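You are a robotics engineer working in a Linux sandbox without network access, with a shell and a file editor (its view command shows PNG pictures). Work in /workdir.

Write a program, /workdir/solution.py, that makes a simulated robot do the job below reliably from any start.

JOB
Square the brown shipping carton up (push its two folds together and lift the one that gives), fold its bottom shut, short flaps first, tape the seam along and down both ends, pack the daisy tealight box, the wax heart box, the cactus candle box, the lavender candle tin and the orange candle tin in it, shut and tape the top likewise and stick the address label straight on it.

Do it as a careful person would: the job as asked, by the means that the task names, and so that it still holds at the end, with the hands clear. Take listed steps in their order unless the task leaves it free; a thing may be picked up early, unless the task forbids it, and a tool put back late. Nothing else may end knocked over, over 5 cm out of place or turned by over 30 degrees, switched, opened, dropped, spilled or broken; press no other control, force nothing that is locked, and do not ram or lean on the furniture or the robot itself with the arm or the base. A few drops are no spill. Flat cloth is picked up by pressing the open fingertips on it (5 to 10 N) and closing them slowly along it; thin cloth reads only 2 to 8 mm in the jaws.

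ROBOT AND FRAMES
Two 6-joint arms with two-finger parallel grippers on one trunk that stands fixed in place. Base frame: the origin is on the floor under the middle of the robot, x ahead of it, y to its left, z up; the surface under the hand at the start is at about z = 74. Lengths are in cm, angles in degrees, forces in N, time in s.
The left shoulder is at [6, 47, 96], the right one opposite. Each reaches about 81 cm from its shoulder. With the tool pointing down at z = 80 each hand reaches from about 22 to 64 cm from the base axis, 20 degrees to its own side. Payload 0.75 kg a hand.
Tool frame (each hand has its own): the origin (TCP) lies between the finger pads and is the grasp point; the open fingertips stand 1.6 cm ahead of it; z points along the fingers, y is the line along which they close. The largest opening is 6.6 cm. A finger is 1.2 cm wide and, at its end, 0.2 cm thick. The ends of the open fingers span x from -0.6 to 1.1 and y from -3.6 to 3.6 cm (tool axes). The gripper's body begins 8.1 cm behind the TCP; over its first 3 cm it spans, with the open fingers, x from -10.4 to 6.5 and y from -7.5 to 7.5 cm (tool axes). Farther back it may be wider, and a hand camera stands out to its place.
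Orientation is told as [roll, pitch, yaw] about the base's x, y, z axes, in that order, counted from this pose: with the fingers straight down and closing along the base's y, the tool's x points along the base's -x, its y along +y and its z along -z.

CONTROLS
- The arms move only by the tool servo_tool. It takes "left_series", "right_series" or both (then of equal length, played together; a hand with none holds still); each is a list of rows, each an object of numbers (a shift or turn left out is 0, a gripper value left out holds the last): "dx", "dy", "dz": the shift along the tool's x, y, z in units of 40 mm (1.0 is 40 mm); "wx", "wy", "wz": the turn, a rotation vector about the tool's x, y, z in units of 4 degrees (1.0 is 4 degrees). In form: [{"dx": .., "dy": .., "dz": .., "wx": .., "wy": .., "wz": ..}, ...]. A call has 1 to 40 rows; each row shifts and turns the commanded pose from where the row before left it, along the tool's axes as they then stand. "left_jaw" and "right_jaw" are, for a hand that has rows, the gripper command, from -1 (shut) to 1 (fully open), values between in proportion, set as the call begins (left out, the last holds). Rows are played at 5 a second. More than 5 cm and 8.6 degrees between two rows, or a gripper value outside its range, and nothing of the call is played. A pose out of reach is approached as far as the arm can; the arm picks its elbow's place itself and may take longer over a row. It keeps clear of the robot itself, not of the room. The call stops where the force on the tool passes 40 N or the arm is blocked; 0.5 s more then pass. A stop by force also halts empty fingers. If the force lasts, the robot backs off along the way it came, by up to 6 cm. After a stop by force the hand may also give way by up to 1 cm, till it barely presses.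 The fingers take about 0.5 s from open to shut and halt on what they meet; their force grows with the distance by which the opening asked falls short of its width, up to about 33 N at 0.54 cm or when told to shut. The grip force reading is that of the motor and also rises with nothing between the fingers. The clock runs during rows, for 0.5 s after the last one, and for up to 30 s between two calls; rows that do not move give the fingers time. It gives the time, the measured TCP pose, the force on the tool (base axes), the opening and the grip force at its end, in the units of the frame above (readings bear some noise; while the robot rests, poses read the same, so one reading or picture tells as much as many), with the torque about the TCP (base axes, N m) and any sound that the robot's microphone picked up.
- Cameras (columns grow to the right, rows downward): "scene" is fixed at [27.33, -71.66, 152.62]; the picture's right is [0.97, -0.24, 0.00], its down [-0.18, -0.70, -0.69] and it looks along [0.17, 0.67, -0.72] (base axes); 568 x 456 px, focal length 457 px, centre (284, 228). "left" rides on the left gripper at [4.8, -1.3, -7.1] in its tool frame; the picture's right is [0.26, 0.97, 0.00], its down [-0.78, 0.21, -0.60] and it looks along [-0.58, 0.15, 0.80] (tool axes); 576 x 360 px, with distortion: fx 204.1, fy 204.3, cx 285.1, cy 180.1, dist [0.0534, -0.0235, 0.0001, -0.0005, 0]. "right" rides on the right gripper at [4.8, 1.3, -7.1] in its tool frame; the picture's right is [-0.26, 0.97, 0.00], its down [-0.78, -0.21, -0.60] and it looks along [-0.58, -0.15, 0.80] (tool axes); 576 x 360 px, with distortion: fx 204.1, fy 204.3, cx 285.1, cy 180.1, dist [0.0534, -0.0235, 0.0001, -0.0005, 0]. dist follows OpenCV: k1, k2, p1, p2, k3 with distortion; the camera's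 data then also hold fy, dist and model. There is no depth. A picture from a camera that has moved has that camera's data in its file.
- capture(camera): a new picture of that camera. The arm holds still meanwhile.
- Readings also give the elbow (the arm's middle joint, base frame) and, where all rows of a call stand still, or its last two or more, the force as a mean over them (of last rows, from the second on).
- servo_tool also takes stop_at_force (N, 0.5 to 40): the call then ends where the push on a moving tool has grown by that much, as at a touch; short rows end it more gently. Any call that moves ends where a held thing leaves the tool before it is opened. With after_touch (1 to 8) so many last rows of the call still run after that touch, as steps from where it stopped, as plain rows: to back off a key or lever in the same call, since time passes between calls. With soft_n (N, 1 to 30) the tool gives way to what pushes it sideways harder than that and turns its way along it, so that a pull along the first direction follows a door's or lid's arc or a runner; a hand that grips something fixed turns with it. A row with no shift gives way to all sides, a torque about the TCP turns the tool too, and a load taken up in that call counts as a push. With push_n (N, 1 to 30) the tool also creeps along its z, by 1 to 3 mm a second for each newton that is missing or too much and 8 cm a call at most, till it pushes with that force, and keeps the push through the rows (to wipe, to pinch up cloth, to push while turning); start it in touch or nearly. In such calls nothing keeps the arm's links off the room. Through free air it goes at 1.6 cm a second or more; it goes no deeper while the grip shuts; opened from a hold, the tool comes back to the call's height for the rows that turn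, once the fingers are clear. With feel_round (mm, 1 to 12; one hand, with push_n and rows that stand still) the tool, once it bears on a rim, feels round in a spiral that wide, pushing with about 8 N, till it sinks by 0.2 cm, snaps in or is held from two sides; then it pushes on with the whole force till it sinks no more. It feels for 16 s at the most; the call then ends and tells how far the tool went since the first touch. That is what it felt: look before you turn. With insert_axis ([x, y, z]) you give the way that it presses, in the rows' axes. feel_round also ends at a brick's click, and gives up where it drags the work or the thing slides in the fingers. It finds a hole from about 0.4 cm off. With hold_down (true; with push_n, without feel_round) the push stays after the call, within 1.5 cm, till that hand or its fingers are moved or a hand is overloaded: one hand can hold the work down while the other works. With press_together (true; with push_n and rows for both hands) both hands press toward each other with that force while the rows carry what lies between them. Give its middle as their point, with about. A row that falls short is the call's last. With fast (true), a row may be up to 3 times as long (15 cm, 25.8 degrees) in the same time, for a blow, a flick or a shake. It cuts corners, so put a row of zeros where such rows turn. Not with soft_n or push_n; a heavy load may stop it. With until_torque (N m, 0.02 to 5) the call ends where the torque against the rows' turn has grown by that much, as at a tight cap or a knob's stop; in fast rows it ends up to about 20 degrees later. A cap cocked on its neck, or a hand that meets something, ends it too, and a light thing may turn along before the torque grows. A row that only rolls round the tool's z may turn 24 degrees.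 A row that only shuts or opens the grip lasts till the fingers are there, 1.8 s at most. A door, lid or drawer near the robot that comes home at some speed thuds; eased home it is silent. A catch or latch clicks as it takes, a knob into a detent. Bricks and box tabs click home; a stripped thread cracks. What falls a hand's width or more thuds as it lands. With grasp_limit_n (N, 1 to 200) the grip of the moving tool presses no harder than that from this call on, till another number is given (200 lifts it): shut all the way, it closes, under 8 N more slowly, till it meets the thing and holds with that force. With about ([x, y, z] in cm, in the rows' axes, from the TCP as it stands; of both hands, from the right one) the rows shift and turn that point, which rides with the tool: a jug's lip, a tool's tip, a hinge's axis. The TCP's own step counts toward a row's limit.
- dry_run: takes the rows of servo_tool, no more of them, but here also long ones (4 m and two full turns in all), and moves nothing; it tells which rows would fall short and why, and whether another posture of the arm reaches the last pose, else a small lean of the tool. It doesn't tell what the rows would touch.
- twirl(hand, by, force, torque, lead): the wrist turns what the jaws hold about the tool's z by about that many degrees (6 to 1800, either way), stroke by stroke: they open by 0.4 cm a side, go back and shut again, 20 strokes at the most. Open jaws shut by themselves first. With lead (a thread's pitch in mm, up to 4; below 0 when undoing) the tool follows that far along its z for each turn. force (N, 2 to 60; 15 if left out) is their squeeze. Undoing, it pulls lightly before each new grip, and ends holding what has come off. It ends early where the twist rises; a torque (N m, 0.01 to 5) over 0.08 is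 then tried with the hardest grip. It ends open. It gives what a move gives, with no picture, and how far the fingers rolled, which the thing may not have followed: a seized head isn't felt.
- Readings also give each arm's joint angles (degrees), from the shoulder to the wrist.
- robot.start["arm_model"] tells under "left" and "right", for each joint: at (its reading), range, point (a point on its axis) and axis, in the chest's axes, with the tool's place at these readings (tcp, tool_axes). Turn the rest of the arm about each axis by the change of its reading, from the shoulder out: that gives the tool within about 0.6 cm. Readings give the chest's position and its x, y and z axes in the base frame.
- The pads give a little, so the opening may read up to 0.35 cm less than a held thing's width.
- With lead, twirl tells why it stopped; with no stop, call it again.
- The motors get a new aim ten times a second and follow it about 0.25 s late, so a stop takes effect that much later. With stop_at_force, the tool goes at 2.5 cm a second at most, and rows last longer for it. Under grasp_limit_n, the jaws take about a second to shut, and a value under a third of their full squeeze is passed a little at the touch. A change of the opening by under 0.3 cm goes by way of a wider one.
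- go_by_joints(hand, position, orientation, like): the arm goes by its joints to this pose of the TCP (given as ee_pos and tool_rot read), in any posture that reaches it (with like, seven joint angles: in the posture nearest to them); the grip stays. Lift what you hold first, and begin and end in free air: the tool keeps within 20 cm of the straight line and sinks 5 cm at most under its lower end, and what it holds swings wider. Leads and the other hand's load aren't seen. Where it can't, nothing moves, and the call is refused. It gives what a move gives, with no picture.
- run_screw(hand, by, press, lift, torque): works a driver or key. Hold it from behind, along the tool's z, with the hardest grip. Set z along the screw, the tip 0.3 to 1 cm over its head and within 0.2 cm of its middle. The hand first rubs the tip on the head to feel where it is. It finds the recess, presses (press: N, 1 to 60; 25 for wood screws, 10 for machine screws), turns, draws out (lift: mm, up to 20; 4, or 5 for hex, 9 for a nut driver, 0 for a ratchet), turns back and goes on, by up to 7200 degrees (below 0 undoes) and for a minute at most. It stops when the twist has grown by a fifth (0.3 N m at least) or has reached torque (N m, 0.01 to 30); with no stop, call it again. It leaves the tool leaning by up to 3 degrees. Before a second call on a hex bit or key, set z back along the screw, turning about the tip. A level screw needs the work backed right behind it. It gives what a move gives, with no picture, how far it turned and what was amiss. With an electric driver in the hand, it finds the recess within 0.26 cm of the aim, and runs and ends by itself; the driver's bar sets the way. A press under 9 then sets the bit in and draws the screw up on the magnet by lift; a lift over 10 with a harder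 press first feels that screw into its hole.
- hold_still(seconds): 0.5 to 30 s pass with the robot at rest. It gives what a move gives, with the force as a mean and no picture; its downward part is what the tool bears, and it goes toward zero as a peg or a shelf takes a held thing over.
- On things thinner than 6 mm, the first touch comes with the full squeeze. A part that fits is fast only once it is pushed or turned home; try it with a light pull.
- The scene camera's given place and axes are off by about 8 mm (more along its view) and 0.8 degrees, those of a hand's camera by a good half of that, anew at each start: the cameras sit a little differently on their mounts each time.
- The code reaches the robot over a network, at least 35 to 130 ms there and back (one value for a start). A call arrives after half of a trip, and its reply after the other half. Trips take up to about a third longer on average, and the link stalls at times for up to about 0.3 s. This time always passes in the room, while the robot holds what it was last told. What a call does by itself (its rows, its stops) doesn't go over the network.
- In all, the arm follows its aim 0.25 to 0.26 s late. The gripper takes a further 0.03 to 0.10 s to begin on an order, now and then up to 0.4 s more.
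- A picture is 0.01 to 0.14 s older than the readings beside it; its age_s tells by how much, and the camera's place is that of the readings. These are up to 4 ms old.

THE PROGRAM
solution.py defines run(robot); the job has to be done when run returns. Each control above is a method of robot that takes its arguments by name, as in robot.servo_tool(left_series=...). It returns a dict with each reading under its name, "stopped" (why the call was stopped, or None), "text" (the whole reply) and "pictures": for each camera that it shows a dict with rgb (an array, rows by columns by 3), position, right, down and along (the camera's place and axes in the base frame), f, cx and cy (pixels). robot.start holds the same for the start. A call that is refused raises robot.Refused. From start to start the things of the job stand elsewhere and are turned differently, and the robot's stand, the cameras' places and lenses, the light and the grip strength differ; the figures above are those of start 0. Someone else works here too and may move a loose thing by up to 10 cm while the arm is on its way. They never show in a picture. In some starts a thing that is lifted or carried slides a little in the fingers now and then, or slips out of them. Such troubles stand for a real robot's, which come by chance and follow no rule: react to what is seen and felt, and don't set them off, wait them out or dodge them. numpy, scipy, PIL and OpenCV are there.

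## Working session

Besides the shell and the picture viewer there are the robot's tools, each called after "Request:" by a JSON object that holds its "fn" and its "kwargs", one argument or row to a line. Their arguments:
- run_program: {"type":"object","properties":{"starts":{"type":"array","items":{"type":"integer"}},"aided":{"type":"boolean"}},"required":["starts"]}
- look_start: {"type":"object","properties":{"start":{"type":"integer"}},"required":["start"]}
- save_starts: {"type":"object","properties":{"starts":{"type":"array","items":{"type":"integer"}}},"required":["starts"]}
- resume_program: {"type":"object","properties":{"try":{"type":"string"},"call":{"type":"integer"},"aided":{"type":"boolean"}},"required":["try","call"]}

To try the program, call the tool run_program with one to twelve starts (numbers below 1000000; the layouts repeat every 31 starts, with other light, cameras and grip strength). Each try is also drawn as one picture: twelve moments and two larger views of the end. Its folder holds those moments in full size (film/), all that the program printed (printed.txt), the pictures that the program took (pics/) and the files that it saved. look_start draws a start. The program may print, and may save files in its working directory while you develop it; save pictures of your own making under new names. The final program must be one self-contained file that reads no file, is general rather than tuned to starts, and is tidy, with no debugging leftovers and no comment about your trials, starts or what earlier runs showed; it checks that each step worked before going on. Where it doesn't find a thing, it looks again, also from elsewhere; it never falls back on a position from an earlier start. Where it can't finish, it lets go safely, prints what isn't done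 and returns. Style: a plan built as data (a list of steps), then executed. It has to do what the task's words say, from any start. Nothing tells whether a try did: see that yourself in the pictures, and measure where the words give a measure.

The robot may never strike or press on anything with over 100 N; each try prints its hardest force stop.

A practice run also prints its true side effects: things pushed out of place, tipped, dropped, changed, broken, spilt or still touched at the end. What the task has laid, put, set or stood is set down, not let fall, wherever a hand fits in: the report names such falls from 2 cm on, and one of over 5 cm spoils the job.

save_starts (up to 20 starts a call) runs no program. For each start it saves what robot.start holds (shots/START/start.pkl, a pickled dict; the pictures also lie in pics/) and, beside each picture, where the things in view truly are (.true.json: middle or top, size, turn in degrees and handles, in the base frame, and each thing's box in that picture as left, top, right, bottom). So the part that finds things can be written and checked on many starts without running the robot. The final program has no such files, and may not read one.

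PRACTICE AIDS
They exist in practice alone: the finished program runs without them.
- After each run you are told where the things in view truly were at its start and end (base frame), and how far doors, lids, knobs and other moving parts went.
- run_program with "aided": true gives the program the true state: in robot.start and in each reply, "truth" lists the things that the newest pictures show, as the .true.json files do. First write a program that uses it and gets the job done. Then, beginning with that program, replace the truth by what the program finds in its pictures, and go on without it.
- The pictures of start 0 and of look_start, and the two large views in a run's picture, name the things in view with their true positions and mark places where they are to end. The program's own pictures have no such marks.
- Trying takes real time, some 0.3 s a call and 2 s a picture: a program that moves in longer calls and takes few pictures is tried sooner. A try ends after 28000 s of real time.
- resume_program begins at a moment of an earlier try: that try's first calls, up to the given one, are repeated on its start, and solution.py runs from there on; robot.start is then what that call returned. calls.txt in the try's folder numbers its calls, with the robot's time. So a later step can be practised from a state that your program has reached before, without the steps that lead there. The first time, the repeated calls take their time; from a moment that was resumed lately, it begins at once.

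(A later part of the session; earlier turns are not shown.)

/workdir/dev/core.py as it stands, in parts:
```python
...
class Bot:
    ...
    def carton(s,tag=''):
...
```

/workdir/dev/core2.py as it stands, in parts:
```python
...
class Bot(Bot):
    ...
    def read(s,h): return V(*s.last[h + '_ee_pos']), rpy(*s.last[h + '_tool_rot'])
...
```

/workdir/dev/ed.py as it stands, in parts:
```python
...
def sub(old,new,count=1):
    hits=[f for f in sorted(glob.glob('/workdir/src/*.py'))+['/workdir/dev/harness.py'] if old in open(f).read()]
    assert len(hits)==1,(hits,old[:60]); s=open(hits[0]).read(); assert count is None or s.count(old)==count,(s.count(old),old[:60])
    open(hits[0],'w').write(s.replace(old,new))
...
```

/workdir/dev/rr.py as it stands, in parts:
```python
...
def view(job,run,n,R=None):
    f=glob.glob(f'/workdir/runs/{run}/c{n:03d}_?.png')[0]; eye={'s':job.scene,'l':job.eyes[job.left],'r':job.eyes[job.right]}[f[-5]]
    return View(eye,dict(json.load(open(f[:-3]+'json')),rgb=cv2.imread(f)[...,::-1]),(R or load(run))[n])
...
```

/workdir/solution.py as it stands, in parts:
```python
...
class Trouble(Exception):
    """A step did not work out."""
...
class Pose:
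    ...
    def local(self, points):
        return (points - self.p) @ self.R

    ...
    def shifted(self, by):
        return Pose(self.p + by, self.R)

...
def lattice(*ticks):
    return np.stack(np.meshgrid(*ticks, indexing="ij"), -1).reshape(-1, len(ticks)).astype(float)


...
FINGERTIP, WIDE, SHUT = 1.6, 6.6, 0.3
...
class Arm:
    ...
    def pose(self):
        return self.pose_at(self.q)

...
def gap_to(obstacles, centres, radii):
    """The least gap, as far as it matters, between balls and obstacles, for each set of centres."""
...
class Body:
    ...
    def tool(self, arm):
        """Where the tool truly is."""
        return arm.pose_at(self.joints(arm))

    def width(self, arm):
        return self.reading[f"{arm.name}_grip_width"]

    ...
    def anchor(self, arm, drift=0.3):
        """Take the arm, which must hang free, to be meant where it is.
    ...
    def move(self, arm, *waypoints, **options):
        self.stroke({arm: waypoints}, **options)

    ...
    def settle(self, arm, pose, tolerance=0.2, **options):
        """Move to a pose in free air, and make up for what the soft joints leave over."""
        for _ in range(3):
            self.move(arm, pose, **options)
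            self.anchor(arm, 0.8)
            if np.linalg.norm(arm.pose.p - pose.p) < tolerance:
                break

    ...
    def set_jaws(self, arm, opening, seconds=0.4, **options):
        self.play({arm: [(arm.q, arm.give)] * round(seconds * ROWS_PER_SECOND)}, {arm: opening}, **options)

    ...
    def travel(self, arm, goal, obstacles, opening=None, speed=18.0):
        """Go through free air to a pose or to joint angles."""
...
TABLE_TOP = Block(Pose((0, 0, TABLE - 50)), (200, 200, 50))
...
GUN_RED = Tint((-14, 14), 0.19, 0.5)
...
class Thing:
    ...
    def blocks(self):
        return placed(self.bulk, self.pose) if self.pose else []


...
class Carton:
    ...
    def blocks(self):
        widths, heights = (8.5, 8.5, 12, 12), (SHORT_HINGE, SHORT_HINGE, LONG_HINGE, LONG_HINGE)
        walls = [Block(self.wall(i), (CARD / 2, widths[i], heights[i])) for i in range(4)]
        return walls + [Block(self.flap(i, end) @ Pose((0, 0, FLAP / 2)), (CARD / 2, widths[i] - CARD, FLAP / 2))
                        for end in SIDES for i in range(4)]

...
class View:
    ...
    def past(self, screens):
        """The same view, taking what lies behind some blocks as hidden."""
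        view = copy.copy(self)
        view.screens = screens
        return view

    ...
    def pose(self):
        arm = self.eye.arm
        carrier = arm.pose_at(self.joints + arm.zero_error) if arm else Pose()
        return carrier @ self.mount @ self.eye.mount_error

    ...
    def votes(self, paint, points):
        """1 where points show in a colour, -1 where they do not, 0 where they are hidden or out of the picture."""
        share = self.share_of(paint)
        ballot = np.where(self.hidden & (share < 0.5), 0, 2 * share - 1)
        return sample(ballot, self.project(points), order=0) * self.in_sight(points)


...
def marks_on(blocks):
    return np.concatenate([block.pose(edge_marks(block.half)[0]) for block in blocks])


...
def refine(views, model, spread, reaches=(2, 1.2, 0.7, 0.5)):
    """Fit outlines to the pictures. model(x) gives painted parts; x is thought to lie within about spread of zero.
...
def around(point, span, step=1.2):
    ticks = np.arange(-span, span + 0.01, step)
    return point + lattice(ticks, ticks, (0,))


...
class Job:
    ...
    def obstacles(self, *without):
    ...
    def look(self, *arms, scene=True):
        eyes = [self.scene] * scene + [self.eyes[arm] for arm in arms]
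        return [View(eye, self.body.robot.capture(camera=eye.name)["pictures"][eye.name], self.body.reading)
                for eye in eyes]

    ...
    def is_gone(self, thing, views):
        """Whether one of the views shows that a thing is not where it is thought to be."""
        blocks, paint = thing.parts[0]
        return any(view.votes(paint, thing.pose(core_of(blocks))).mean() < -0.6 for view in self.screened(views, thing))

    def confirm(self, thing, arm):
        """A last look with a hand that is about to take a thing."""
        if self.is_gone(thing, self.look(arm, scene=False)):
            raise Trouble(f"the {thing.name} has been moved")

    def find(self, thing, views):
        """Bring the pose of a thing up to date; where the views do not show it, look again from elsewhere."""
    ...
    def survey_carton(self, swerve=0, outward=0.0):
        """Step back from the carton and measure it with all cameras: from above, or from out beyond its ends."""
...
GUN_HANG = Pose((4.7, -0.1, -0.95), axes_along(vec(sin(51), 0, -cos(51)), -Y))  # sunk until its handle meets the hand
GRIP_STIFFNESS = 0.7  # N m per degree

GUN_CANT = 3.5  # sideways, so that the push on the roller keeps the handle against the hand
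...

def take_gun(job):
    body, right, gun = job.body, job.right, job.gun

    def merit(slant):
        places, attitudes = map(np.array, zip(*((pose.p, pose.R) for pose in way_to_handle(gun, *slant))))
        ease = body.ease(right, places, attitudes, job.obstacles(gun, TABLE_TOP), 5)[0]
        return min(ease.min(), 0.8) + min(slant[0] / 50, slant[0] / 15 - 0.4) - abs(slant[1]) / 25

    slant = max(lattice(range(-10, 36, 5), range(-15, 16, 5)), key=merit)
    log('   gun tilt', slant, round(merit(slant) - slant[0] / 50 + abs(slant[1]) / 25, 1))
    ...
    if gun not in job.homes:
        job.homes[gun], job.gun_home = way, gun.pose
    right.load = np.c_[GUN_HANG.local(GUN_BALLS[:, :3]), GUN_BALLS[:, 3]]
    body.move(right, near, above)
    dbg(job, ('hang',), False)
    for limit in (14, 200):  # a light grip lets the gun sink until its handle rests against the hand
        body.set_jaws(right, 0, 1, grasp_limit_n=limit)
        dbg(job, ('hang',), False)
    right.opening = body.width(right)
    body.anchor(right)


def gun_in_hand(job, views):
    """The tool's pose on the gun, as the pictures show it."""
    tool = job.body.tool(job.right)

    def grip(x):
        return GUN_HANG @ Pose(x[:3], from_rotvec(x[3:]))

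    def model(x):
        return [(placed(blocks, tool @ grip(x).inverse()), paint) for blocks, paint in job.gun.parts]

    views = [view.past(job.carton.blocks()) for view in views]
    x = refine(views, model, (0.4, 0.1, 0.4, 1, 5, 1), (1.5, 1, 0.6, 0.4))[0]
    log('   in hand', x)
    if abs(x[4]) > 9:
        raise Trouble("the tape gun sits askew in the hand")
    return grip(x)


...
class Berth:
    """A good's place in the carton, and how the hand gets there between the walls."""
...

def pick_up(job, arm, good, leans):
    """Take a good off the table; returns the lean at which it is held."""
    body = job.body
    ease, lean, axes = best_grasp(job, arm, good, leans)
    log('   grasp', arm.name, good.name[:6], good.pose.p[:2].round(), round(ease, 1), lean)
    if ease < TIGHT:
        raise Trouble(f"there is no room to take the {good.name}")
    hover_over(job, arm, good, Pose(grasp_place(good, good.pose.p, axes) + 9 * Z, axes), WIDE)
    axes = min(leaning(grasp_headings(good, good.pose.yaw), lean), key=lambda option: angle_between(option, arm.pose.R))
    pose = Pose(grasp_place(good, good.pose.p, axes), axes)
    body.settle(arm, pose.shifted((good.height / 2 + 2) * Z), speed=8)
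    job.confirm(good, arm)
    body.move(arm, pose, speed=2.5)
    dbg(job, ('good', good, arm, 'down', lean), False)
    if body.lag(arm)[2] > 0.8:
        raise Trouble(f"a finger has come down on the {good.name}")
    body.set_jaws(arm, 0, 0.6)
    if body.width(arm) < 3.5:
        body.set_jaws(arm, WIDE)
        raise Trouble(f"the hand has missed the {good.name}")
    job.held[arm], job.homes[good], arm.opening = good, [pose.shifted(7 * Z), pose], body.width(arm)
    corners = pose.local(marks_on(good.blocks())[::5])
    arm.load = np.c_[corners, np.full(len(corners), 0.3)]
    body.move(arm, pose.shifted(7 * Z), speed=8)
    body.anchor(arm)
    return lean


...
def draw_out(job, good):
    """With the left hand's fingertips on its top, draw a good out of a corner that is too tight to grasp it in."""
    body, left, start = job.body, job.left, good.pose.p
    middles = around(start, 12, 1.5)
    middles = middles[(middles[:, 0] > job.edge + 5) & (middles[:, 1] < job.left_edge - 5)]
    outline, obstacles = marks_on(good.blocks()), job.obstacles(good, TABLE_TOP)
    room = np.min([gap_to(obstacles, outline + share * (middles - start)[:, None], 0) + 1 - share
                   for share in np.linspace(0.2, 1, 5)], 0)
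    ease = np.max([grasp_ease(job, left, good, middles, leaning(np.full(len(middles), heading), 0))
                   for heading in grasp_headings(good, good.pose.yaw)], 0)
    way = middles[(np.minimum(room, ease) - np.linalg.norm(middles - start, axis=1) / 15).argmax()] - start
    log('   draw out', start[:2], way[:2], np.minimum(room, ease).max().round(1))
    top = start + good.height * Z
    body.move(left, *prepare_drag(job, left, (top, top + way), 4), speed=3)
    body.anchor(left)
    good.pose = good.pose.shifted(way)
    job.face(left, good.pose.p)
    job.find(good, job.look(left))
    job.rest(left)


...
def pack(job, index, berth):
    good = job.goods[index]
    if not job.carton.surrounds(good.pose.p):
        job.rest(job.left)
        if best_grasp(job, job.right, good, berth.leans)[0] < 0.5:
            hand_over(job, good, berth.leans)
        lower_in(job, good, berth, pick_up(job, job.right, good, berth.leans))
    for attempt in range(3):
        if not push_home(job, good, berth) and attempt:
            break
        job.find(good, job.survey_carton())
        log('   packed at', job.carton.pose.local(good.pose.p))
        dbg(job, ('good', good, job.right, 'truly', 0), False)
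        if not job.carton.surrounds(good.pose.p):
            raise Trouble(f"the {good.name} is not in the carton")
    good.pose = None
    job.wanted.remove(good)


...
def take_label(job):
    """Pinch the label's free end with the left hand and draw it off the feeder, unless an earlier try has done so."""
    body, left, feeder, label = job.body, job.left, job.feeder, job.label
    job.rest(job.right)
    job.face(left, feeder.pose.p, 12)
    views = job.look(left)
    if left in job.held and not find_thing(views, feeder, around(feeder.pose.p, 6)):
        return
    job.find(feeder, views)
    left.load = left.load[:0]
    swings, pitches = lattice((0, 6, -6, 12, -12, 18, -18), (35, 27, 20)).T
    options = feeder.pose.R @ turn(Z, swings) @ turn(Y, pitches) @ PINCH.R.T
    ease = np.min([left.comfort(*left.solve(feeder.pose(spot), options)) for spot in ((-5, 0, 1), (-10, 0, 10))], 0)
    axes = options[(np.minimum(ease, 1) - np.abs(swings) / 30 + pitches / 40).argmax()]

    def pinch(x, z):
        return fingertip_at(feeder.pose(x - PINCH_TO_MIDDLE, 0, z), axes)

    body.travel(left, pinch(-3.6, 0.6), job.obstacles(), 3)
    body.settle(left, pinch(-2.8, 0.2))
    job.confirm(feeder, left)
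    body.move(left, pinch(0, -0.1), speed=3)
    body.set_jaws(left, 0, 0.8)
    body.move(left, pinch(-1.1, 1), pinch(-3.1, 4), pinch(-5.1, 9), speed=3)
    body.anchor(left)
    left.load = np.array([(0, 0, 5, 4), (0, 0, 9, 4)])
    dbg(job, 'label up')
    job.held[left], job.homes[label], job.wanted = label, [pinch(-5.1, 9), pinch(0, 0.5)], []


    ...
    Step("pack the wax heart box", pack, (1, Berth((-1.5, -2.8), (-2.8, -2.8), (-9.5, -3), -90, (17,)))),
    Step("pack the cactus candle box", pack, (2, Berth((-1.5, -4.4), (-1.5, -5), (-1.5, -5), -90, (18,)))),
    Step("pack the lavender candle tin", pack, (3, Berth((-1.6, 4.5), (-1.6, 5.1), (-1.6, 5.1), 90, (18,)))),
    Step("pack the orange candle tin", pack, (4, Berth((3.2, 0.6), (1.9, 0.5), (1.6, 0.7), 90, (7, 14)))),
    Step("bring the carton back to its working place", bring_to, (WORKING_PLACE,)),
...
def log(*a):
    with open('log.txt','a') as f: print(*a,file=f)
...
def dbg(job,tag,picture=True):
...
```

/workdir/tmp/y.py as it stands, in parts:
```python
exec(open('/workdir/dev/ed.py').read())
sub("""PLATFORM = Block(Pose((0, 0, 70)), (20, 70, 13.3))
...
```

```bash
cd /workdir && cat dev/ed.py && cat > tmp/e1.py <<'E'
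exec(open('/workdir/dev/ed.py').read())
sub('''GRIP_STIFFNESS = 0.7  # N m per degree
''','''HANDLE_TIP = lattice((5, 6), (-0.4, 0.4), (1.7,))  # which the hand's camera then sees above the fingers
GRIP_STIFFNESS = 0.7  # N m per degree
''')
sub('''def take_gun(job):
''','''def check_hang(job, view):
    if view.votes(GUN_RED, job.body.tool(job.right)(GUN_HANG.local(HANDLE_TIP))).mean() < 0.2:
        raise Trouble("the tape gun has slid in the fingers")


def take_gun(job):
''')
sub('''    right.opening = body.width(right)
    body.anchor(right)
''','''    right.opening = body.width(right)
    body.anchor(right)
    check_hang(job, *job.look(right, scene=False))
''')
sub('''    views = [view.past(job.carton.blocks()) for view in views]
    x = refine(views, model, (0.4, 0.1, 0.4, 1, 5, 1), (1.5, 1, 0.6, 0.4))[0]
''','''    check_hang(job, views[-1])
    views = [view.past(job.carton.blocks()) for view in views]
    x = refine(views, model, (0.4, 0.1, 0.4, 1, 5, 1), (3, 2, 1.2, 0.6, 0.4))[0]
''')
sub('''    body.move(left, pinch(0, -0.1), speed=3)
    body.set_jaws(left, 0, 0.8)
''','''    body.move(left, pinch(0, -0.1), speed=3)
    job.held[left], job.homes[label], job.wanted = label, [pinch(-5.1, 9), pinch(0, 0.5)], []
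    left.load = np.array([(0, 0, 5, 4), (0, 0, 9, 4)])
    body.set_jaws(left, 0, 0.8)
''')
sub('''    left.load = np.array([(0, 0, 5, 4), (0, 0, 9, 4)])
    dbg(job, 'label up')
    job.held[left], job.homes[label], job.wanted = label, [pinch(-5.1, 9), pinch(0, 0.5)], []
''','''    dbg(job, 'label up')
''')
sub('''        job.find(good, job.survey_carton())
        log('   packed at\'''','''        views = job.survey_carton()
        try:
            job.find(good, views)
        except Trouble:
            if job.is_gone(good, views):
                raise
            break  # it shows where it was set down, though not upright
        log('   packed at\'''')
sub('''def pick_up(job, arm, good, leans):
''','''def way_up(job, good):
    """The shifts by which a good is lifted: straight up, or first out from under the label's free end."""
    outline, shifts = marks_on(good.blocks()), around(0.6 * Z, 4.5, 1.5)
    if gap_to(job.feeder.blocks(), outline, 0) > 0.5:
        return [7 * Z]
    room = gap_to(job.obstacles(good, TABLE_TOP), outline + shifts[:, None], 0)
    aside = shifts[(np.minimum(room, 1) - np.linalg.norm(shifts, axis=1) / 20).argmax()]
    return [aside, aside + 7 * Z]


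def pick_up(job, arm, good, leans):
''')
sub('''    body.move(arm, pose.shifted(7 * Z), speed=8)
    body.anchor(arm)
    return lean''','''    body.move(arm, *map(pose.shifted, way_up(job, good)), speed=8)
    body.anchor(arm)
    return lean''')
sub("(top, top + way), 4), speed=3)","(top, top + way), 8), speed=3)")
sub("Berth((-1.5, -4.4), (-1.5, -5), (-1.5, -5), -90, (18,))","Berth((-1.8, -4.4), (-1.8, -5.2), (-1.5, -5.2), -90, (18,))")
sub("Berth((-1.6, 4.5), (-1.6, 5.1), (-1.6, 5.1), 90, (18,))","Berth((-1.9, 4.5), (-1.9, 5.1), (-1.6, 5.3), 90, (18,))")
sub("Berth((3.2, 0.6), (1.9, 0.5), (1.6, 0.7), 90, (7, 14))","Berth((3.2, 0.7), (2.5, 0.7), (1.8, 0.8), 90, (7, 14))")
E
python3 tmp/e1.py && dev/b TRIES=3 && python3 -c "import ast;ast.parse(open('solution.py').read())"; cat src/g_carton.py | sed -n 1,96p
```

```text
import glob
def sub(old,new,count=1):
    hits=[f for f in sorted(glob.glob('/workdir/src/*.py'))+['/workdir/dev/harness.py'] if old in open(f).read()]
    assert len(hits)==1,(hits,old[:60]); s=open(hits[0]).read(); assert count is None or s.count(old)==count,(s.count(old),old[:60])
    open(hits[0],'w').write(s.replace(old,new))
def span(a,b,new):
    """replace from a up to (not including) b"""
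    hits=[f for f in sorted(glob.glob('/workdir/src/*.py'))+['/workdir/dev/harness.py'] if a in open(f).read()]
    assert len(hits)==1,(hits,a[:60]); s=open(hits[0]).read(); assert s.count(a)==1,a; i=s.index(a); j=s.index(b,i+len(a)) if b else len(s)
    open(hits[0],'w').write(s[:i]+new+s[j:])
# ---------------------------------------------------------------------------------------------------------------------
# Handling the carton
# ---------------------------------------------------------------------------------------------------------------------

WORKING_PLACE, PACKING_PLACE = (-17, 131), (-21, 105)  # y and yaw
OVERFOLD = 131


class Squaring:
    """How the hands open the lying carton.

    A flat carton only buckles open if the fold that stays down is stopped at its very bottom. So the shut left hand
    stands on the table a little way off that fold, and the open right hand pushes the carton up to it by the other.
    """

    def __init__(self, job, carton, clutter):
        self.left, self.right, self.carton = job.left, job.right, carton
        corner = carton.pose(HALF_WIDTH * sin(carton.skew) - HALF_LENGTH + 1, 0, 0)
        self.ground = level(*corner[:2], TABLE, carton.pose.yaw)
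        self.along, self.first = self.ground.R[:, 0], 90 - carton.skew
        self.keys, self.attitudes, self.ease = (min(self.first, 89), 90, 110, OVERFOLD), {}, AMPLE
        slanted = [axes_along(-sin(lean) * self.along - cos(lean) * Z, side * self.along) @ turn(Y, aside)
                   for lean in range(36, 46, 3) for side in SIDES for aside in (0, -8, 8)]
        upright = astride(self.ground.R[:, 1], Z, (0,))
        for arm, options, opening in ((job.left, np.array(slanted), SHUT), (job.right, upright, WIDE)):
            stages = [Stage(self.place(arm, folds[arm], options), options, clutter + shape.blocks())
                      for shape, folds in map(self.opened, self.keys)]
            self.attitudes[arm], ease = choose_attitudes(arm, stages, opening)
            self.ease = min(self.ease, ease + 0.9 * (arm is job.left))
        for poses in (self.hands(self.first, -2), self.hands(OVERFOLD, 1.6)):
            self.ease = min(self.ease, *(arm.comfort_at(pose) for arm, pose in poses.items()))
        clutter = [block for block in clutter if block is not TABLE_TOP]
        left, right = (arm.obstacle(arm.solve(pose.p, pose.R)[0], opening)
                       for (arm, pose), opening in zip(self.hands(self.first, -2).items(), (SHUT, WIDE)))
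        self.ease = min(self.ease, gap_to(clutter, left.centres, left.radii),
                        gap_to(clutter, right.centres, right.radii - 1),
                        gap_to(clutter, marks_on(self.opened(90)[0].blocks()), 1))
        middle = level(*carton.pose.p, carton.pose.yaw)
        self.room = [Block(middle, (22.3, 14.3, 9)), Block(middle @ Pose((21, 0, 0)), (6, 3.5, 9)), left]

    def opened(self, angle):
        """The carton opened to an angle, and the places at its folds where the hands bear on it."""
        base = self.ground @ Pose(R=turn(Y, -max(angle - 90, 0)))
        middle = vec(HALF_LENGTH - HALF_WIDTH * cos(angle), 0, CARD + HALF_WIDTH * sin(angle))
        folds = {self.left: base(2 * HALF_LENGTH, 0, 0),
                 self.right: base(2 * HALF_WIDTH * vec(-cos(angle), 0, sin(angle))) - 0.5 * Z}
        return self.carton.at(base @ Pose(middle, turn(X, -90)), skew=90 - angle), folds

    def place(self, arm, fold, axes):
        return np.where(Z, touching(fold, Z, axes), touching(fold, -arm.sign * self.along, axes))

    def hands(self, angle, squeeze, lift=0.0, slack=0.0):
        """The tools' poses: the right one squeezing toward the left one, and that one standing off by some slack."""
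        folds = self.opened(angle)[1]
        folds[self.right] += squeeze * unit(folds[self.left] - folds[self.right])
        folds[self.left] += slack * self.along
        axes = {arm: attitude_at(angle, self.keys, self.attitudes[arm]) for arm in folds}
        return {arm: Pose(self.place(arm, folds[arm] + lift * Z, axes[arm]), axes[arm]) for arm in folds}

    def pressing(self, angle, force, squeeze=0.0):
        """The left hand bears on the table; its arm is braced only where it is soft, at its waist."""
        poses = self.hands(angle, squeeze)
        sideways = unit(np.cross(Z, poses[self.left].p - self.left.shoulder))
        return {self.left: Press(poses[self.left], -force * (self.along @ sideways) * sideways - 6 * Z),
                self.right: Press(poses[self.right], force * self.along)}

    def buckle(self, body):
        """Push the folds of the flat carton together and lift the right one; tells whether the carton has opened."""
        first = self.first
        body.together(self.hands(first, -2, 0.3), self.pressing(first, 0, -2), speed=3.5)
        if body.lag(self.left)[2] > 0.6:
            raise Trouble("the left hand does not get down to the table")
        body.together(*(self.pressing(angle, 13) for angle in (first, first + 10)), speed=2, dwell=2.4)
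        body.together(*(self.pressing(angle, 9) for angle in (first + 18, 28, 36)), speed=2)
        log('   popped', *(body.lag(a).round(1) for a in body.arms))
        return -1.5 < (body.lag(self.left) - body.lag(self.right)) @ self.along < 1.2


def best_squaring(job):
    """The squaring at the nearest place where both hands can work the folds, with few goods in the way."""
    carton, best = job.carton, (np.inf, None)
    fixed = job.obstacles(carton, TABLE_TOP, *job.goods)
    moves = lattice((3, 0, -3, -6, -9), (-6, -3, 0, 3, 6, 9, 12), (-16, -8, 0, 8, 16, 24))
    efforts = np.linalg.norm(moves * (1, 1, 0.3), axis=1) / 10 + 0.6 * moves.any(1)
    for move, effort in zip(moves[efforts.argsort()], np.sort(efforts)):
        shifted = carton.at(nudged(carton.pose, move))
        effort += max(job.edge + 10 - shifted.pose.p[0], 0)
        if effort < best[0] and not (move.any() and gap_to(fixed, marks_on(shifted.blocks()), 1) < 0):
            work = Squaring(job, shifted, fixed + [TABLE_TOP])
            effort += 4 * max(0.55 - work.ease, 0)
            effort += 0.7 * sum(gap_to(work.room, marks_on(good.blocks()), 0) < 0 for good in job.goods)
            best = min(best, (effort, work), key=lambda option: option[0])
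    log('   squaring place', round(best[0], 1), round(best[1].ease, 1), (best[1].carton.pose.p - carton.pose.p)[:2], round(best[1].carton.pose.yaw - carton.pose.yaw))
    return best[1]
```

```bash
cd /workdir && cat > tmp/e1.py <<'E'
exec(open('/workdir/dev/ed.py').read())
sub('''    body.travel(left, pinch(-3.6, 0.6), job.obstacles(), 3)
    body.settle(left, pinch(-2.8, 0.2))
    job.confirm(feeder, left)
    body.move(left, pinch(0, -0.1), speed=3)
''','''    opening, rise = (WIDE, 1.5) if left in job.held else (3, 0)  # after a miss, the label's end may be bent up
    body.travel(left, pinch(-3.6, rise + 0.6), job.obstacles(), opening)
    body.settle(left, pinch(-2.8, rise + 0.2))
    job.confirm(feeder, left)
    body.move(left, pinch(0, rise), pinch(0, -0.1), speed=3)
''')
E
python3 tmp/e1.py && dev/b TRIES=3 && python3 -c "import ast;ast.parse(open('solution.py').read())"
```

```text
(no output)
```

Request:
{"fn": "run_program", "kwargs": {
  "starts": [154,158,176,162,163,164,165,166,167,168,169,170],
  "aided": true
}}

```text
start 154: the program ran to its end; ended at 1325 s after 670 calls; force stops 0; side effects: none; picture: runs/101_start154/film.png
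truly, at the start (base frame, cm): daisy tealight box middle [46.3, 20.4, 75.2], turned 145.0 degrees; brown shipping carton inside top [45.3, -13.5, 82.8], turned -90.0 degrees; wax heart box middle [36.8, 16.5, 75.3], turned -87.0 degrees; cactus candle box middle [34.3, 7.5, 76.0], turned 51.0 degrees; lavender candle tin middle [46.3, 5.5, 75.9], turned -90.0 degrees; orange candle tin middle [63.4, 19.4, 75.9], turned 30.0 degrees; address label middle [60.8, 8.0, 81.5], turned -90.0 degrees; brown shipping carton left bottom flap middle [40.8, -10.0, 74.9], turned to 0.0 degrees (shut 90.0, open 0.0); brown shipping carton front bottom flap middle [40.4, -13.5, 74.2], turned to 0.0 degrees (shut 90.0, open 0.0); brown shipping carton left wall middle [49.8, -10.0, 74.9], turned to 2.0 degrees (shut 90.0, open 0.0); brown shipping carton back bottom flap middle [40.4, -30.5, 75.2], turned to 0.0 degrees (shut 90.0, open 0.0); brown shipping carton right bottom flap middle [40.8, -34.0, 74.5], turned to -0.0 degrees (shut 90.0, open 0.0); brown shipping carton back wall middle [49.8, -30.5, 75.2], turned to 178.0 degrees (shut 90.0, open 0.0); brown shipping carton left top flap middle [58.8, -10.0, 74.9], turned to 0.0 degrees (shut 90.0, open 0.0); brown shipping carton front top flap middle [59.2, -13.5, 74.2], turned to 0.0 degrees (shut 90.0, open 0.0); brown shipping carton right wall middle [49.8, -34.0, 74.5], turned to 2.0 degrees (shut 90.0, open 0.0)
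truly, at the end (base frame, cm): brown shipping carton middle [47.3, -11.2, 79.2], turned -49.0 degrees; address label middle [36.4, -18.2, 84.5], turned -138.0 degrees; brown shipping carton back top flap middle [37.5, -19.8, 84.3], turned to 90.3 degrees (shut 90.0, open 0.0); brown shipping carton left top flap middle [35.7, -10.9, 83.9], turned to 90.0 degrees (shut 90.0, open 0.0); brown shipping carton back wall middle [34.3, -22.6, 79.2], turned to 90.3 degrees (shut 90.0, open 0.0); brown shipping carton right top flap middle [45.9, -22.8, 83.9], turned to 90.0 degrees (shut 90.0, open 0.0); brown shipping carton front top flap middle [44.1, -14.0, 84.3], turned to 90.2 degrees (shut 90.0, open 0.0); brown shipping carton left wall middle [32.8, -7.7, 79.2], turned to 89.7 degrees (shut 90.0, open 0.0); brown shipping carton right wall middle [48.8, -26.1, 79.2], turned to 89.7 degrees (shut 90.0, open 0.0)
truly, parts that move: brown shipping carton left bottom flap turns from 90 (shut) to 0 (open) degrees: 0 at the start, 0 to 147.2 on the way, 89.7 at the end; brown shipping carton front bottom flap turns from 90 (shut) to 0 (open) degrees: 0 at the start, 0 to 90.3 on the way, 90 at the end; brown shipping carton left wall turns from 90 (shut) to 0 (open) degrees: 2 at the start, 2 to 135 on the way, 89.7 at the end; brown shipping carton back bottom flap turns from 90 (shut) to 0 (open) degrees: 0 at the start, 0 to 90.3 on the way, 90 at the end; brown shipping carton right bottom flap turns from 90 (shut) to 0 (open) degrees: -0 at the start, -0 to 152.3 on the way, 89.8 at the end; brown shipping carton back wall turns from 90 (shut) to 0 (open) degrees: 178 at the start, 45 to 178 on the way, 90.3 at the end; brown shipping carton left top flap turns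 from 90 (shut) to 0 (open) degrees: 0 at the start, 0 to 141.5 on the way, 90 at the end; brown shipping carton front top flap turns from 90 (shut) to 0 (open) degrees: 0 at the start, -81.6 to 90.3 on the way, 90.2 at the end

start 158: the program ran to its end; ended at 1365 s after 666 calls; force stops 0; side effects: none; picture: runs/101_start158/film.png
truly, at the start (base frame, cm): brown shipping carton middle [49.8, -2.7, 74.2], turned -79.0 degrees; daisy tealight box middle [49.2, 28.1, 75.2], turned -32.0 degrees; brown shipping carton inside top [45.4, -3.5, 82.8], turned -79.0 degrees; wax heart box middle [37.0, 28.2, 75.3], turned 90.0 degrees; cactus candle box middle [40.9, 14.6, 76.0], turned 174.0 degrees; lavender candle tin middle [52.3, 18.1, 75.9], turned -145.0 degrees; orange candle tin middle [63.7, 30.6, 75.9], turned 106.0 degrees; address label middle [64.4, 18.6, 81.5], turned -105.0 degrees; label feeder middle [66.9, 17.9, 77.7], turned -105.0 degrees; brown shipping carton left bottom flap middle [40.3, -0.9, 74.9], turned to 0.0 degrees (shut 90.0, open 0.0); brown shipping carton front bottom flap middle [40.6, -4.4, 74.2], turned to 0.0 degrees (shut 90.0, open 0.0); brown shipping carton left wall middle [49.2, 0.7, 74.9], turned to 2.0 degrees (shut 90.0, open 0.0); brown shipping carton left top flap middle [58.0, 2.4, 74.9], turned to 0.0 degrees (shut 90.0, open 0.0); brown shipping carton back bottom flap middle [43.7, -21.1, 75.2], turned to 0.0 degrees (shut 90.0, open 0.0); brown shipping carton front top flap middle [59.0, -1.0, 74.2], turned to 0.0 degrees (shut 90.0, open 0.0); brown shipping carton back wall middle [52.9, -19.4, 75.2], turned to 178.0 degrees (shut 90.0, open 0.0)
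truly, at the end (base frame, cm): brown shipping carton middle [46.7, -11.3, 79.2], turned -49.0 degrees; address label middle [35.7, -18.4, 84.5], turned -138.0 degrees; brown shipping carton left top flap middle [35.0, -11.2, 83.9], turned to 89.9 degrees (shut 90.0, open 0.0); brown shipping carton back top flap middle [37.0, -20.0, 84.3], turned to 90.2 degrees (shut 90.0, open 0.0); brown shipping carton back wall middle [33.8, -22.9, 79.2], turned to 90.4 degrees (shut 90.0, open 0.0); brown shipping carton left wall middle [32.2, -7.9, 79.2], turned to 89.6 degrees (shut 90.0, open 0.0); brown shipping carton front top flap middle [43.5, -14.1, 84.3], turned to 90.2 degrees (shut 90.0, open 0.0); brown shipping carton right top flap middle [45.4, -23.0, 83.9], turned to 89.9 degrees (shut 90.0, open 0.0)
truly, parts that move: brown shipping carton left bottom flap turns from 90 (shut) to 0 (open) degrees: 0 at the start, 0 to 147.7 on the way, 89.7 at the end; brown shipping carton front bottom flap turns from 90 (shut) to 0 (open) degrees: 0 at the start, 0 to 90.4 on the way, 90 at the end; brown shipping carton left wall turns from 90 (shut) to 0 (open) degrees: 2 at the start, 2 to 135 on the way, 89.6 at the end; brown shipping carton left top flap turns from 90 (shut) to 0 (open) degrees: 0 at the start, -0.1 to 141.7 on the way, 89.9 at the end; brown shipping carton back bottom flap turns from 90 (shut) to 0 (open) degrees: 0 at the start, 0 to 90.4 on the way, 90 at the end; brown shipping carton front top flap turns from 90 (shut) to 0 (open) degrees: 0 at the start, -85.5 to 90.3 on the way, 90.2 at the end; brown shipping carton back wall turns from 90 (shut) to 0 (open) degrees: 178 at the start, 45 to 178 on the way, 90.4 at the end; brown shipping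 carton back top flap turns from 90 (shut) to 0 (open) degrees: 0 at the start, -89 to 90.3 on the way, 90.2 at the end

start 176: the program ran to its end; ended at 1457 s after 705 calls; force stops 0; side effects: none; picture: runs/101_start176/film.png
truly, at the start (base frame, cm): brown shipping carton middle [51.1, -18.5, 74.2], turned -96.0 degrees; daisy tealight box middle [40.4, 10.0, 75.2], turned 85.0 degrees; brown shipping carton inside top [46.7, -18.0, 82.8], turned -96.0 degrees; wax heart box middle [30.9, 9.6, 75.3], turned -54.0 degrees; cactus candle box middle [32.2, -2.2, 76.0], turned -49.0 degrees; lavender candle tin middle [47.1, -1.5, 75.9], turned -106.0 degrees; orange candle tin middle [51.3, 14.8, 75.9], turned 28.0 degrees; address label middle [55.8, 3.0, 81.5], turned -90.0 degrees; brown shipping carton left bottom flap middle [42.6, -14.1, 74.9], turned to 0.0 degrees (shut 90.0, open 0.0); brown shipping carton front bottom flap middle [41.8, -17.5, 74.2], turned to 0.0 degrees (shut 90.0, open 0.0); brown shipping carton left wall middle [51.5, -15.0, 74.9], turned to 2.0 degrees (shut 90.0, open 0.0); brown shipping carton back bottom flap middle [40.1, -34.4, 75.2], turned to 0.0 degrees (shut 90.0, open 0.0); brown shipping carton back wall middle [49.4, -35.4, 75.2], turned to 178.0 degrees (shut 90.0, open 0.0); brown shipping carton left top flap middle [60.4, -15.9, 74.9], turned to 0.0 degrees (shut 90.0, open 0.0); brown shipping carton front top flap middle [60.5, -19.5, 74.2], turned to 0.0 degrees (shut 90.0, open 0.0); label feeder middle [58.4, 3.0, 77.7], turned -90.0 degrees
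truly, at the end (base frame, cm): brown shipping carton middle [46.5, -11.6, 79.2], turned -49.0 degrees; address label middle [35.4, -18.4, 84.5], turned -139.0 degrees; brown shipping carton left top flap middle [34.7, -11.3, 83.9], turned to 90.0 degrees (shut 90.0, open 0.0); brown shipping carton back top flap middle [36.6, -20.1, 84.3], turned to 90.3 degrees (shut 90.0, open 0.0); brown shipping carton left wall middle [31.9, -8.1, 79.2], turned to 90.1 degrees (shut 90.0, open 0.0); brown shipping carton back wall middle [33.3, -22.9, 79.2], turned to 89.9 degrees (shut 90.0, open 0.0); brown shipping carton front top flap middle [43.2, -14.4, 84.3], turned to 90.2 degrees (shut 90.0, open 0.0); brown shipping carton right top flap middle [45.1, -23.2, 83.9], turned to 90.0 degrees (shut 90.0, open 0.0)
truly, parts that move: brown shipping carton left bottom flap turns from 90 (shut) to 0 (open) degrees: 0 at the start, 0 to 146.6 on the way, 89.8 at the end; brown shipping carton front bottom flap turns from 90 (shut) to 0 (open) degrees: 0 at the start, 0 to 90.6 on the way, 90.1 at the end; brown shipping carton left wall turns from 90 (shut) to 0 (open) degrees: 2 at the start, 2 to 135 on the way, 90.1 at the end; brown shipping carton back bottom flap turns from 90 (shut) to 0 (open) degrees: 0 at the start, 0 to 90.6 on the way, 90 at the end; brown shipping carton back wall turns from 90 (shut) to 0 (open) degrees: 178 at the start, 45 to 178 on the way, 89.9 at the end; brown shipping carton left top flap turns from 90 (shut) to 0 (open) degrees: 0 at the start, 0 to 141.3 on the way, 90 at the end; brown shipping carton front top flap turns from 90 (shut) to 0 (open) degrees: 0 at the start, -79.4 to 90.3 on the way, 90.2 at the end; brown shipping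 carton back top flap turns from 90 (shut) to 0 (open) degrees: 0 at the start, -90.2 to 90.3 on the way, 90.3 at the end

start 162: the program ran to its end; ended at 1419 s after 732 calls; force stops 0; side effects: none; picture: runs/101_start162/film.png
truly, at the start (base frame, cm): daisy tealight box middle [44.6, 24.4, 75.2], turned 152.0 degrees; brown shipping carton inside top [41.3, -12.7, 82.8], turned -80.0 degrees; wax heart box middle [60.4, 26.6, 75.3], turned 18.0 degrees; cactus candle box middle [34.3, 10.5, 76.0], turned 175.0 degrees; lavender candle tin middle [46.0, 8.7, 75.9], turned -10.0 degrees; orange candle tin middle [32.1, 21.5, 75.9], turned -123.0 degrees; address label middle [59.7, 12.9, 81.5], turned -77.0 degrees; brown shipping carton left bottom flap middle [36.2, -10.0, 74.9], turned to 0.0 degrees (shut 90.0, open 0.0); brown shipping carton front bottom flap middle [36.5, -13.5, 74.2], turned to 0.0 degrees (shut 90.0, open 0.0); brown shipping carton left wall middle [45.1, -8.4, 74.9], turned to 2.0 degrees (shut 90.0, open 0.0); brown shipping carton back bottom flap middle [39.6, -30.3, 75.2], turned to 0.0 degrees (shut 90.0, open 0.0); brown shipping carton left top flap middle [53.9, -6.8, 74.9], turned to 0.0 degrees (shut 90.0, open 0.0); brown shipping carton back wall middle [48.8, -28.6, 75.2], turned to 178.0 degrees (shut 90.0, open 0.0); brown shipping carton right bottom flap middle [40.6, -33.6, 74.5], turned to -0.0 degrees (shut 90.0, open 0.0); brown shipping carton front top flap middle [54.9, -10.2, 74.2], turned to 0.0 degrees (shut 90.0, open 0.0); brown shipping carton back top flap middle [58.0, -26.9, 75.2], turned to 0.0 degrees (shut 90.0, open 0.0)
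truly, at the end (base frame, cm): brown shipping carton middle [46.6, -11.7, 79.2], turned -49.0 degrees; address label middle [36.0, -18.6, 84.5], turned -139.0 degrees; red tape gun middle [46.5, -49.3, 76.9], turned 17.0 degrees; brown shipping carton right top flap middle [45.2, -23.3, 83.9], turned to 90.0 degrees (shut 90.0, open 0.0); brown shipping carton back top flap middle [36.7, -20.2, 84.3], turned to 90.3 degrees (shut 90.0, open 0.0); brown shipping carton right wall middle [48.0, -26.6, 79.2], turned to 89.8 degrees (shut 90.0, open 0.0); brown shipping carton back wall middle [33.5, -23.0, 79.2], turned to 90.2 degrees (shut 90.0, open 0.0); brown shipping carton front top flap middle [43.3, -14.5, 84.3], turned to 90.2 degrees (shut 90.0, open 0.0); brown shipping carton left top flap middle [34.9, -11.4, 83.9], turned to 90.0 degrees (shut 90.0, open 0.0)
truly, parts that move: brown shipping carton left bottom flap turns from 90 (shut) to 0 (open) degrees: 0 at the start, 0 to 150.4 on the way, 89.7 at the end; brown shipping carton front bottom flap turns from 90 (shut) to 0 (open) degrees: 0 at the start, -1.5 to 90.4 on the way, 90 at the end; brown shipping carton left wall turns from 90 (shut) to 0 (open) degrees: 2 at the start, 2 to 135 on the way, 89.8 at the end; brown shipping carton back bottom flap turns from 90 (shut) to 0 (open) degrees: 0 at the start, -1.5 to 90.4 on the way, 90 at the end; brown shipping carton left top flap turns from 90 (shut) to 0 (open) degrees: 0 at the start, 0 to 141.3 on the way, 90 at the end; brown shipping carton back wall turns from 90 (shut) to 0 (open) degrees: 178 at the start, 45 to 178 on the way, 90.2 at the end; brown shipping carton right bottom flap turns from 90 (shut) to 0 (open) degrees: -0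 at the start, -0 to 155.9 on the way, 89.7 at the end; brown shipping carton front top flap turns from 90 (shut) to 0 (open) degrees: 0 at the start, -83.8 to 90.3 on the way, 90.2 at the end

start 163: the program ran to its end; ended at 1382 s after 688 calls; force stops 0; side effects: none; picture: runs/101_start163/film.png
truly, at the start (base frame, cm): brown shipping carton middle [38.1, -11.1, 74.2], turned -91.0 degrees; daisy tealight box middle [43.0, 19.6, 75.2], turned -132.0 degrees; brown shipping carton inside top [33.6, -11.1, 82.8], turned -91.0 degrees; wax heart box middle [33.2, 24.3, 75.3], turned -93.0 degrees; cactus candle box middle [37.4, 7.5, 76.0], turned -27.0 degrees; lavender candle tin middle [45.5, 7.5, 75.9], turned -91.0 degrees; orange candle tin middle [58.2, 24.0, 75.9], turned 156.0 degrees; address label middle [58.8, 10.8, 81.5], turned -98.0 degrees; brown shipping carton left bottom flap middle [29.1, -7.5, 74.9], turned to 0.0 degrees (shut 90.0, open 0.0); brown shipping carton front bottom flap middle [28.7, -11.0, 74.2], turned to 0.0 degrees (shut 90.0, open 0.0); brown shipping carton left wall middle [38.1, -7.6, 74.9], turned to 2.0 degrees (shut 90.0, open 0.0); brown shipping carton left top flap middle [47.1, -7.7, 74.9], turned to 0.0 degrees (shut 90.0, open 0.0); brown shipping carton back bottom flap middle [28.5, -28.0, 75.2], turned to 0.0 degrees (shut 90.0, open 0.0); brown shipping carton front top flap middle [47.4, -11.2, 74.2], turned to 0.0 degrees (shut 90.0, open 0.0); brown shipping carton back wall middle [37.9, -28.1, 75.2], turned to 178.0 degrees (shut 90.0, open 0.0); brown shipping carton right bottom flap middle [28.9, -31.5, 74.5], turned to -0.0 degrees (shut 90.0, open 0.0)
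truly, at the end (base frame, cm): brown shipping carton middle [46.4, -11.7, 79.2], turned -49.0 degrees; address label middle [35.9, -18.7, 84.5], turned -138.0 degrees; brown shipping carton back top flap middle [36.7, -20.4, 84.3], turned to 90.3 degrees (shut 90.0, open 0.0); brown shipping carton left top flap middle [34.7, -11.6, 83.9], turned to 90.0 degrees (shut 90.0, open 0.0); brown shipping carton back wall middle [33.5, -23.2, 79.2], turned to 90.3 degrees (shut 90.0, open 0.0); brown shipping carton right top flap middle [45.1, -23.4, 83.9], turned to 90.0 degrees (shut 90.0, open 0.0); brown shipping carton front top flap middle [43.2, -14.5, 84.3], turned to 90.2 degrees (shut 90.0, open 0.0); brown shipping carton left wall middle [31.9, -8.3, 79.2], turned to 89.7 degrees (shut 90.0, open 0.0); brown shipping carton right wall middle [48.0, -26.6, 79.2], turned to 89.7 degrees (shut 90.0, open 0.0)
truly, parts that move: brown shipping carton left bottom flap turns from 90 (shut) to 0 (open) degrees: 0 at the start, 0 to 151 on the way, 89.7 at the end; brown shipping carton front bottom flap turns from 90 (shut) to 0 (open) degrees: 0 at the start, 0 to 90.4 on the way, 90 at the end; brown shipping carton left wall turns from 90 (shut) to 0 (open) degrees: 2 at the start, 2 to 135 on the way, 89.7 at the end; brown shipping carton left top flap turns from 90 (shut) to 0 (open) degrees: 0 at the start, 0 to 141.5 on the way, 90 at the end; brown shipping carton back bottom flap turns from 90 (shut) to 0 (open) degrees: 0 at the start, 0 to 90.4 on the way, 90 at the end; brown shipping carton front top flap turns from 90 (shut) to 0 (open) degrees: 0 at the start, -83.7 to 90.3 on the way, 90.2 at the end; brown shipping carton back wall turns from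 90 (shut) to 0 (open) degrees: 178 at the start, 45 to 178 on the way, 90.3 at the end; brown shipping carton right bottom flap turns from 90 (shut) to 0 (open) degrees: -0 at the start, -0 to 151.7 on the way, 89.8 at the end

start 164: the program ran to its end; ended at 1398 s after 680 calls; force stops 0; side effects: none; picture: runs/101_start164/film.png
truly, at the start (base frame, cm): brown shipping carton middle [41.8, -23.6, 74.2], turned -74.0 degrees; daisy tealight box middle [39.7, 15.6, 75.2], turned 93.0 degrees; brown shipping carton inside top [37.5, -24.8, 82.8], turned -74.0 degrees; wax heart box middle [30.1, 13.8, 75.3], turned -80.0 degrees; cactus candle box middle [31.2, 2.4, 76.0], turned -76.0 degrees; lavender candle tin middle [45.0, 0.9, 75.9], turned -30.0 degrees; orange candle tin middle [56.1, 13.6, 75.9], turned -94.0 degrees; address label middle [56.6, 1.5, 81.5], turned -91.0 degrees; brown shipping carton left bottom flap middle [32.2, -22.7, 74.9], turned to 0.0 degrees (shut 90.0, open 0.0); brown shipping carton front bottom flap middle [32.8, -26.2, 74.2], turned to 0.0 degrees (shut 90.0, open 0.0); brown shipping carton left wall middle [40.8, -20.2, 74.9], turned to 2.0 degrees (shut 90.0, open 0.0); label feeder middle [59.2, 1.5, 77.7], turned -91.0 degrees; brown shipping carton back bottom flap middle [37.6, -42.5, 75.2], turned to 0.0 degrees (shut 90.0, open 0.0); brown shipping carton left top flap middle [49.4, -17.6, 74.9], turned to 0.0 degrees (shut 90.0, open 0.0); brown shipping carton front top flap middle [50.8, -20.9, 74.2], turned to 0.0 degrees (shut 90.0, open 0.0); brown shipping carton back wall middle [46.6, -39.9, 75.2], turned to 178.0 degrees (shut 90.0, open 0.0)
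truly, at the end (base frame, cm): brown shipping carton middle [46.3, -11.4, 79.2], turned -49.0 degrees; address label middle [35.6, -18.4, 84.5], turned -138.0 degrees; brown shipping carton back top flap middle [36.5, -20.0, 84.3], turned to 90.3 degrees (shut 90.0, open 0.0); brown shipping carton left top flap middle [34.6, -11.1, 83.9], turned to 90.0 degrees (shut 90.0, open 0.0); brown shipping carton back wall middle [33.2, -22.8, 79.2], turned to 90.2 degrees (shut 90.0, open 0.0); brown shipping carton right top flap middle [44.9, -23.0, 83.9], turned to 90.0 degrees (shut 90.0, open 0.0); brown shipping carton front top flap middle [43.0, -14.2, 84.3], turned to 90.2 degrees (shut 90.0, open 0.0); brown shipping carton left wall middle [31.7, -7.9, 79.2], turned to 89.8 degrees (shut 90.0, open 0.0); brown shipping carton right wall middle [47.7, -26.3, 79.2], turned to 89.8 degrees (shut 90.0, open 0.0)
truly, parts that move: brown shipping carton left bottom flap turns from 90 (shut) to 0 (open) degrees: 0 at the start, 0 to 148.3 on the way, 89.7 at the end; brown shipping carton front bottom flap turns from 90 (shut) to 0 (open) degrees: 0 at the start, 0 to 90.4 on the way, 90 at the end; brown shipping carton left wall turns from 90 (shut) to 0 (open) degrees: 2 at the start, 2 to 135 on the way, 89.8 at the end; brown shipping carton back bottom flap turns from 90 (shut) to 0 (open) degrees: 0 at the start, 0 to 90.4 on the way, 90 at the end; brown shipping carton left top flap turns from 90 (shut) to 0 (open) degrees: 0 at the start, 0 to 141.4 on the way, 90 at the end; brown shipping carton front top flap turns from 90 (shut) to 0 (open) degrees: 0 at the start, -84.9 to 90.3 on the way, 90.2 at the end; brown shipping carton back wall turns from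 90 (shut) to 0 (open) degrees: 178 at the start, 45 to 178 on the way, 90.2 at the end; brown shipping carton right bottom flap turns from 90 (shut) to 0 (open) degrees: -0 at the start, -0 to 154.9 on the way, 89.7 at the end

start 165: the program ran to its end; ended at 1375 s after 664 calls; force stops 0; side effects: none; picture: runs/101_start165/film.png
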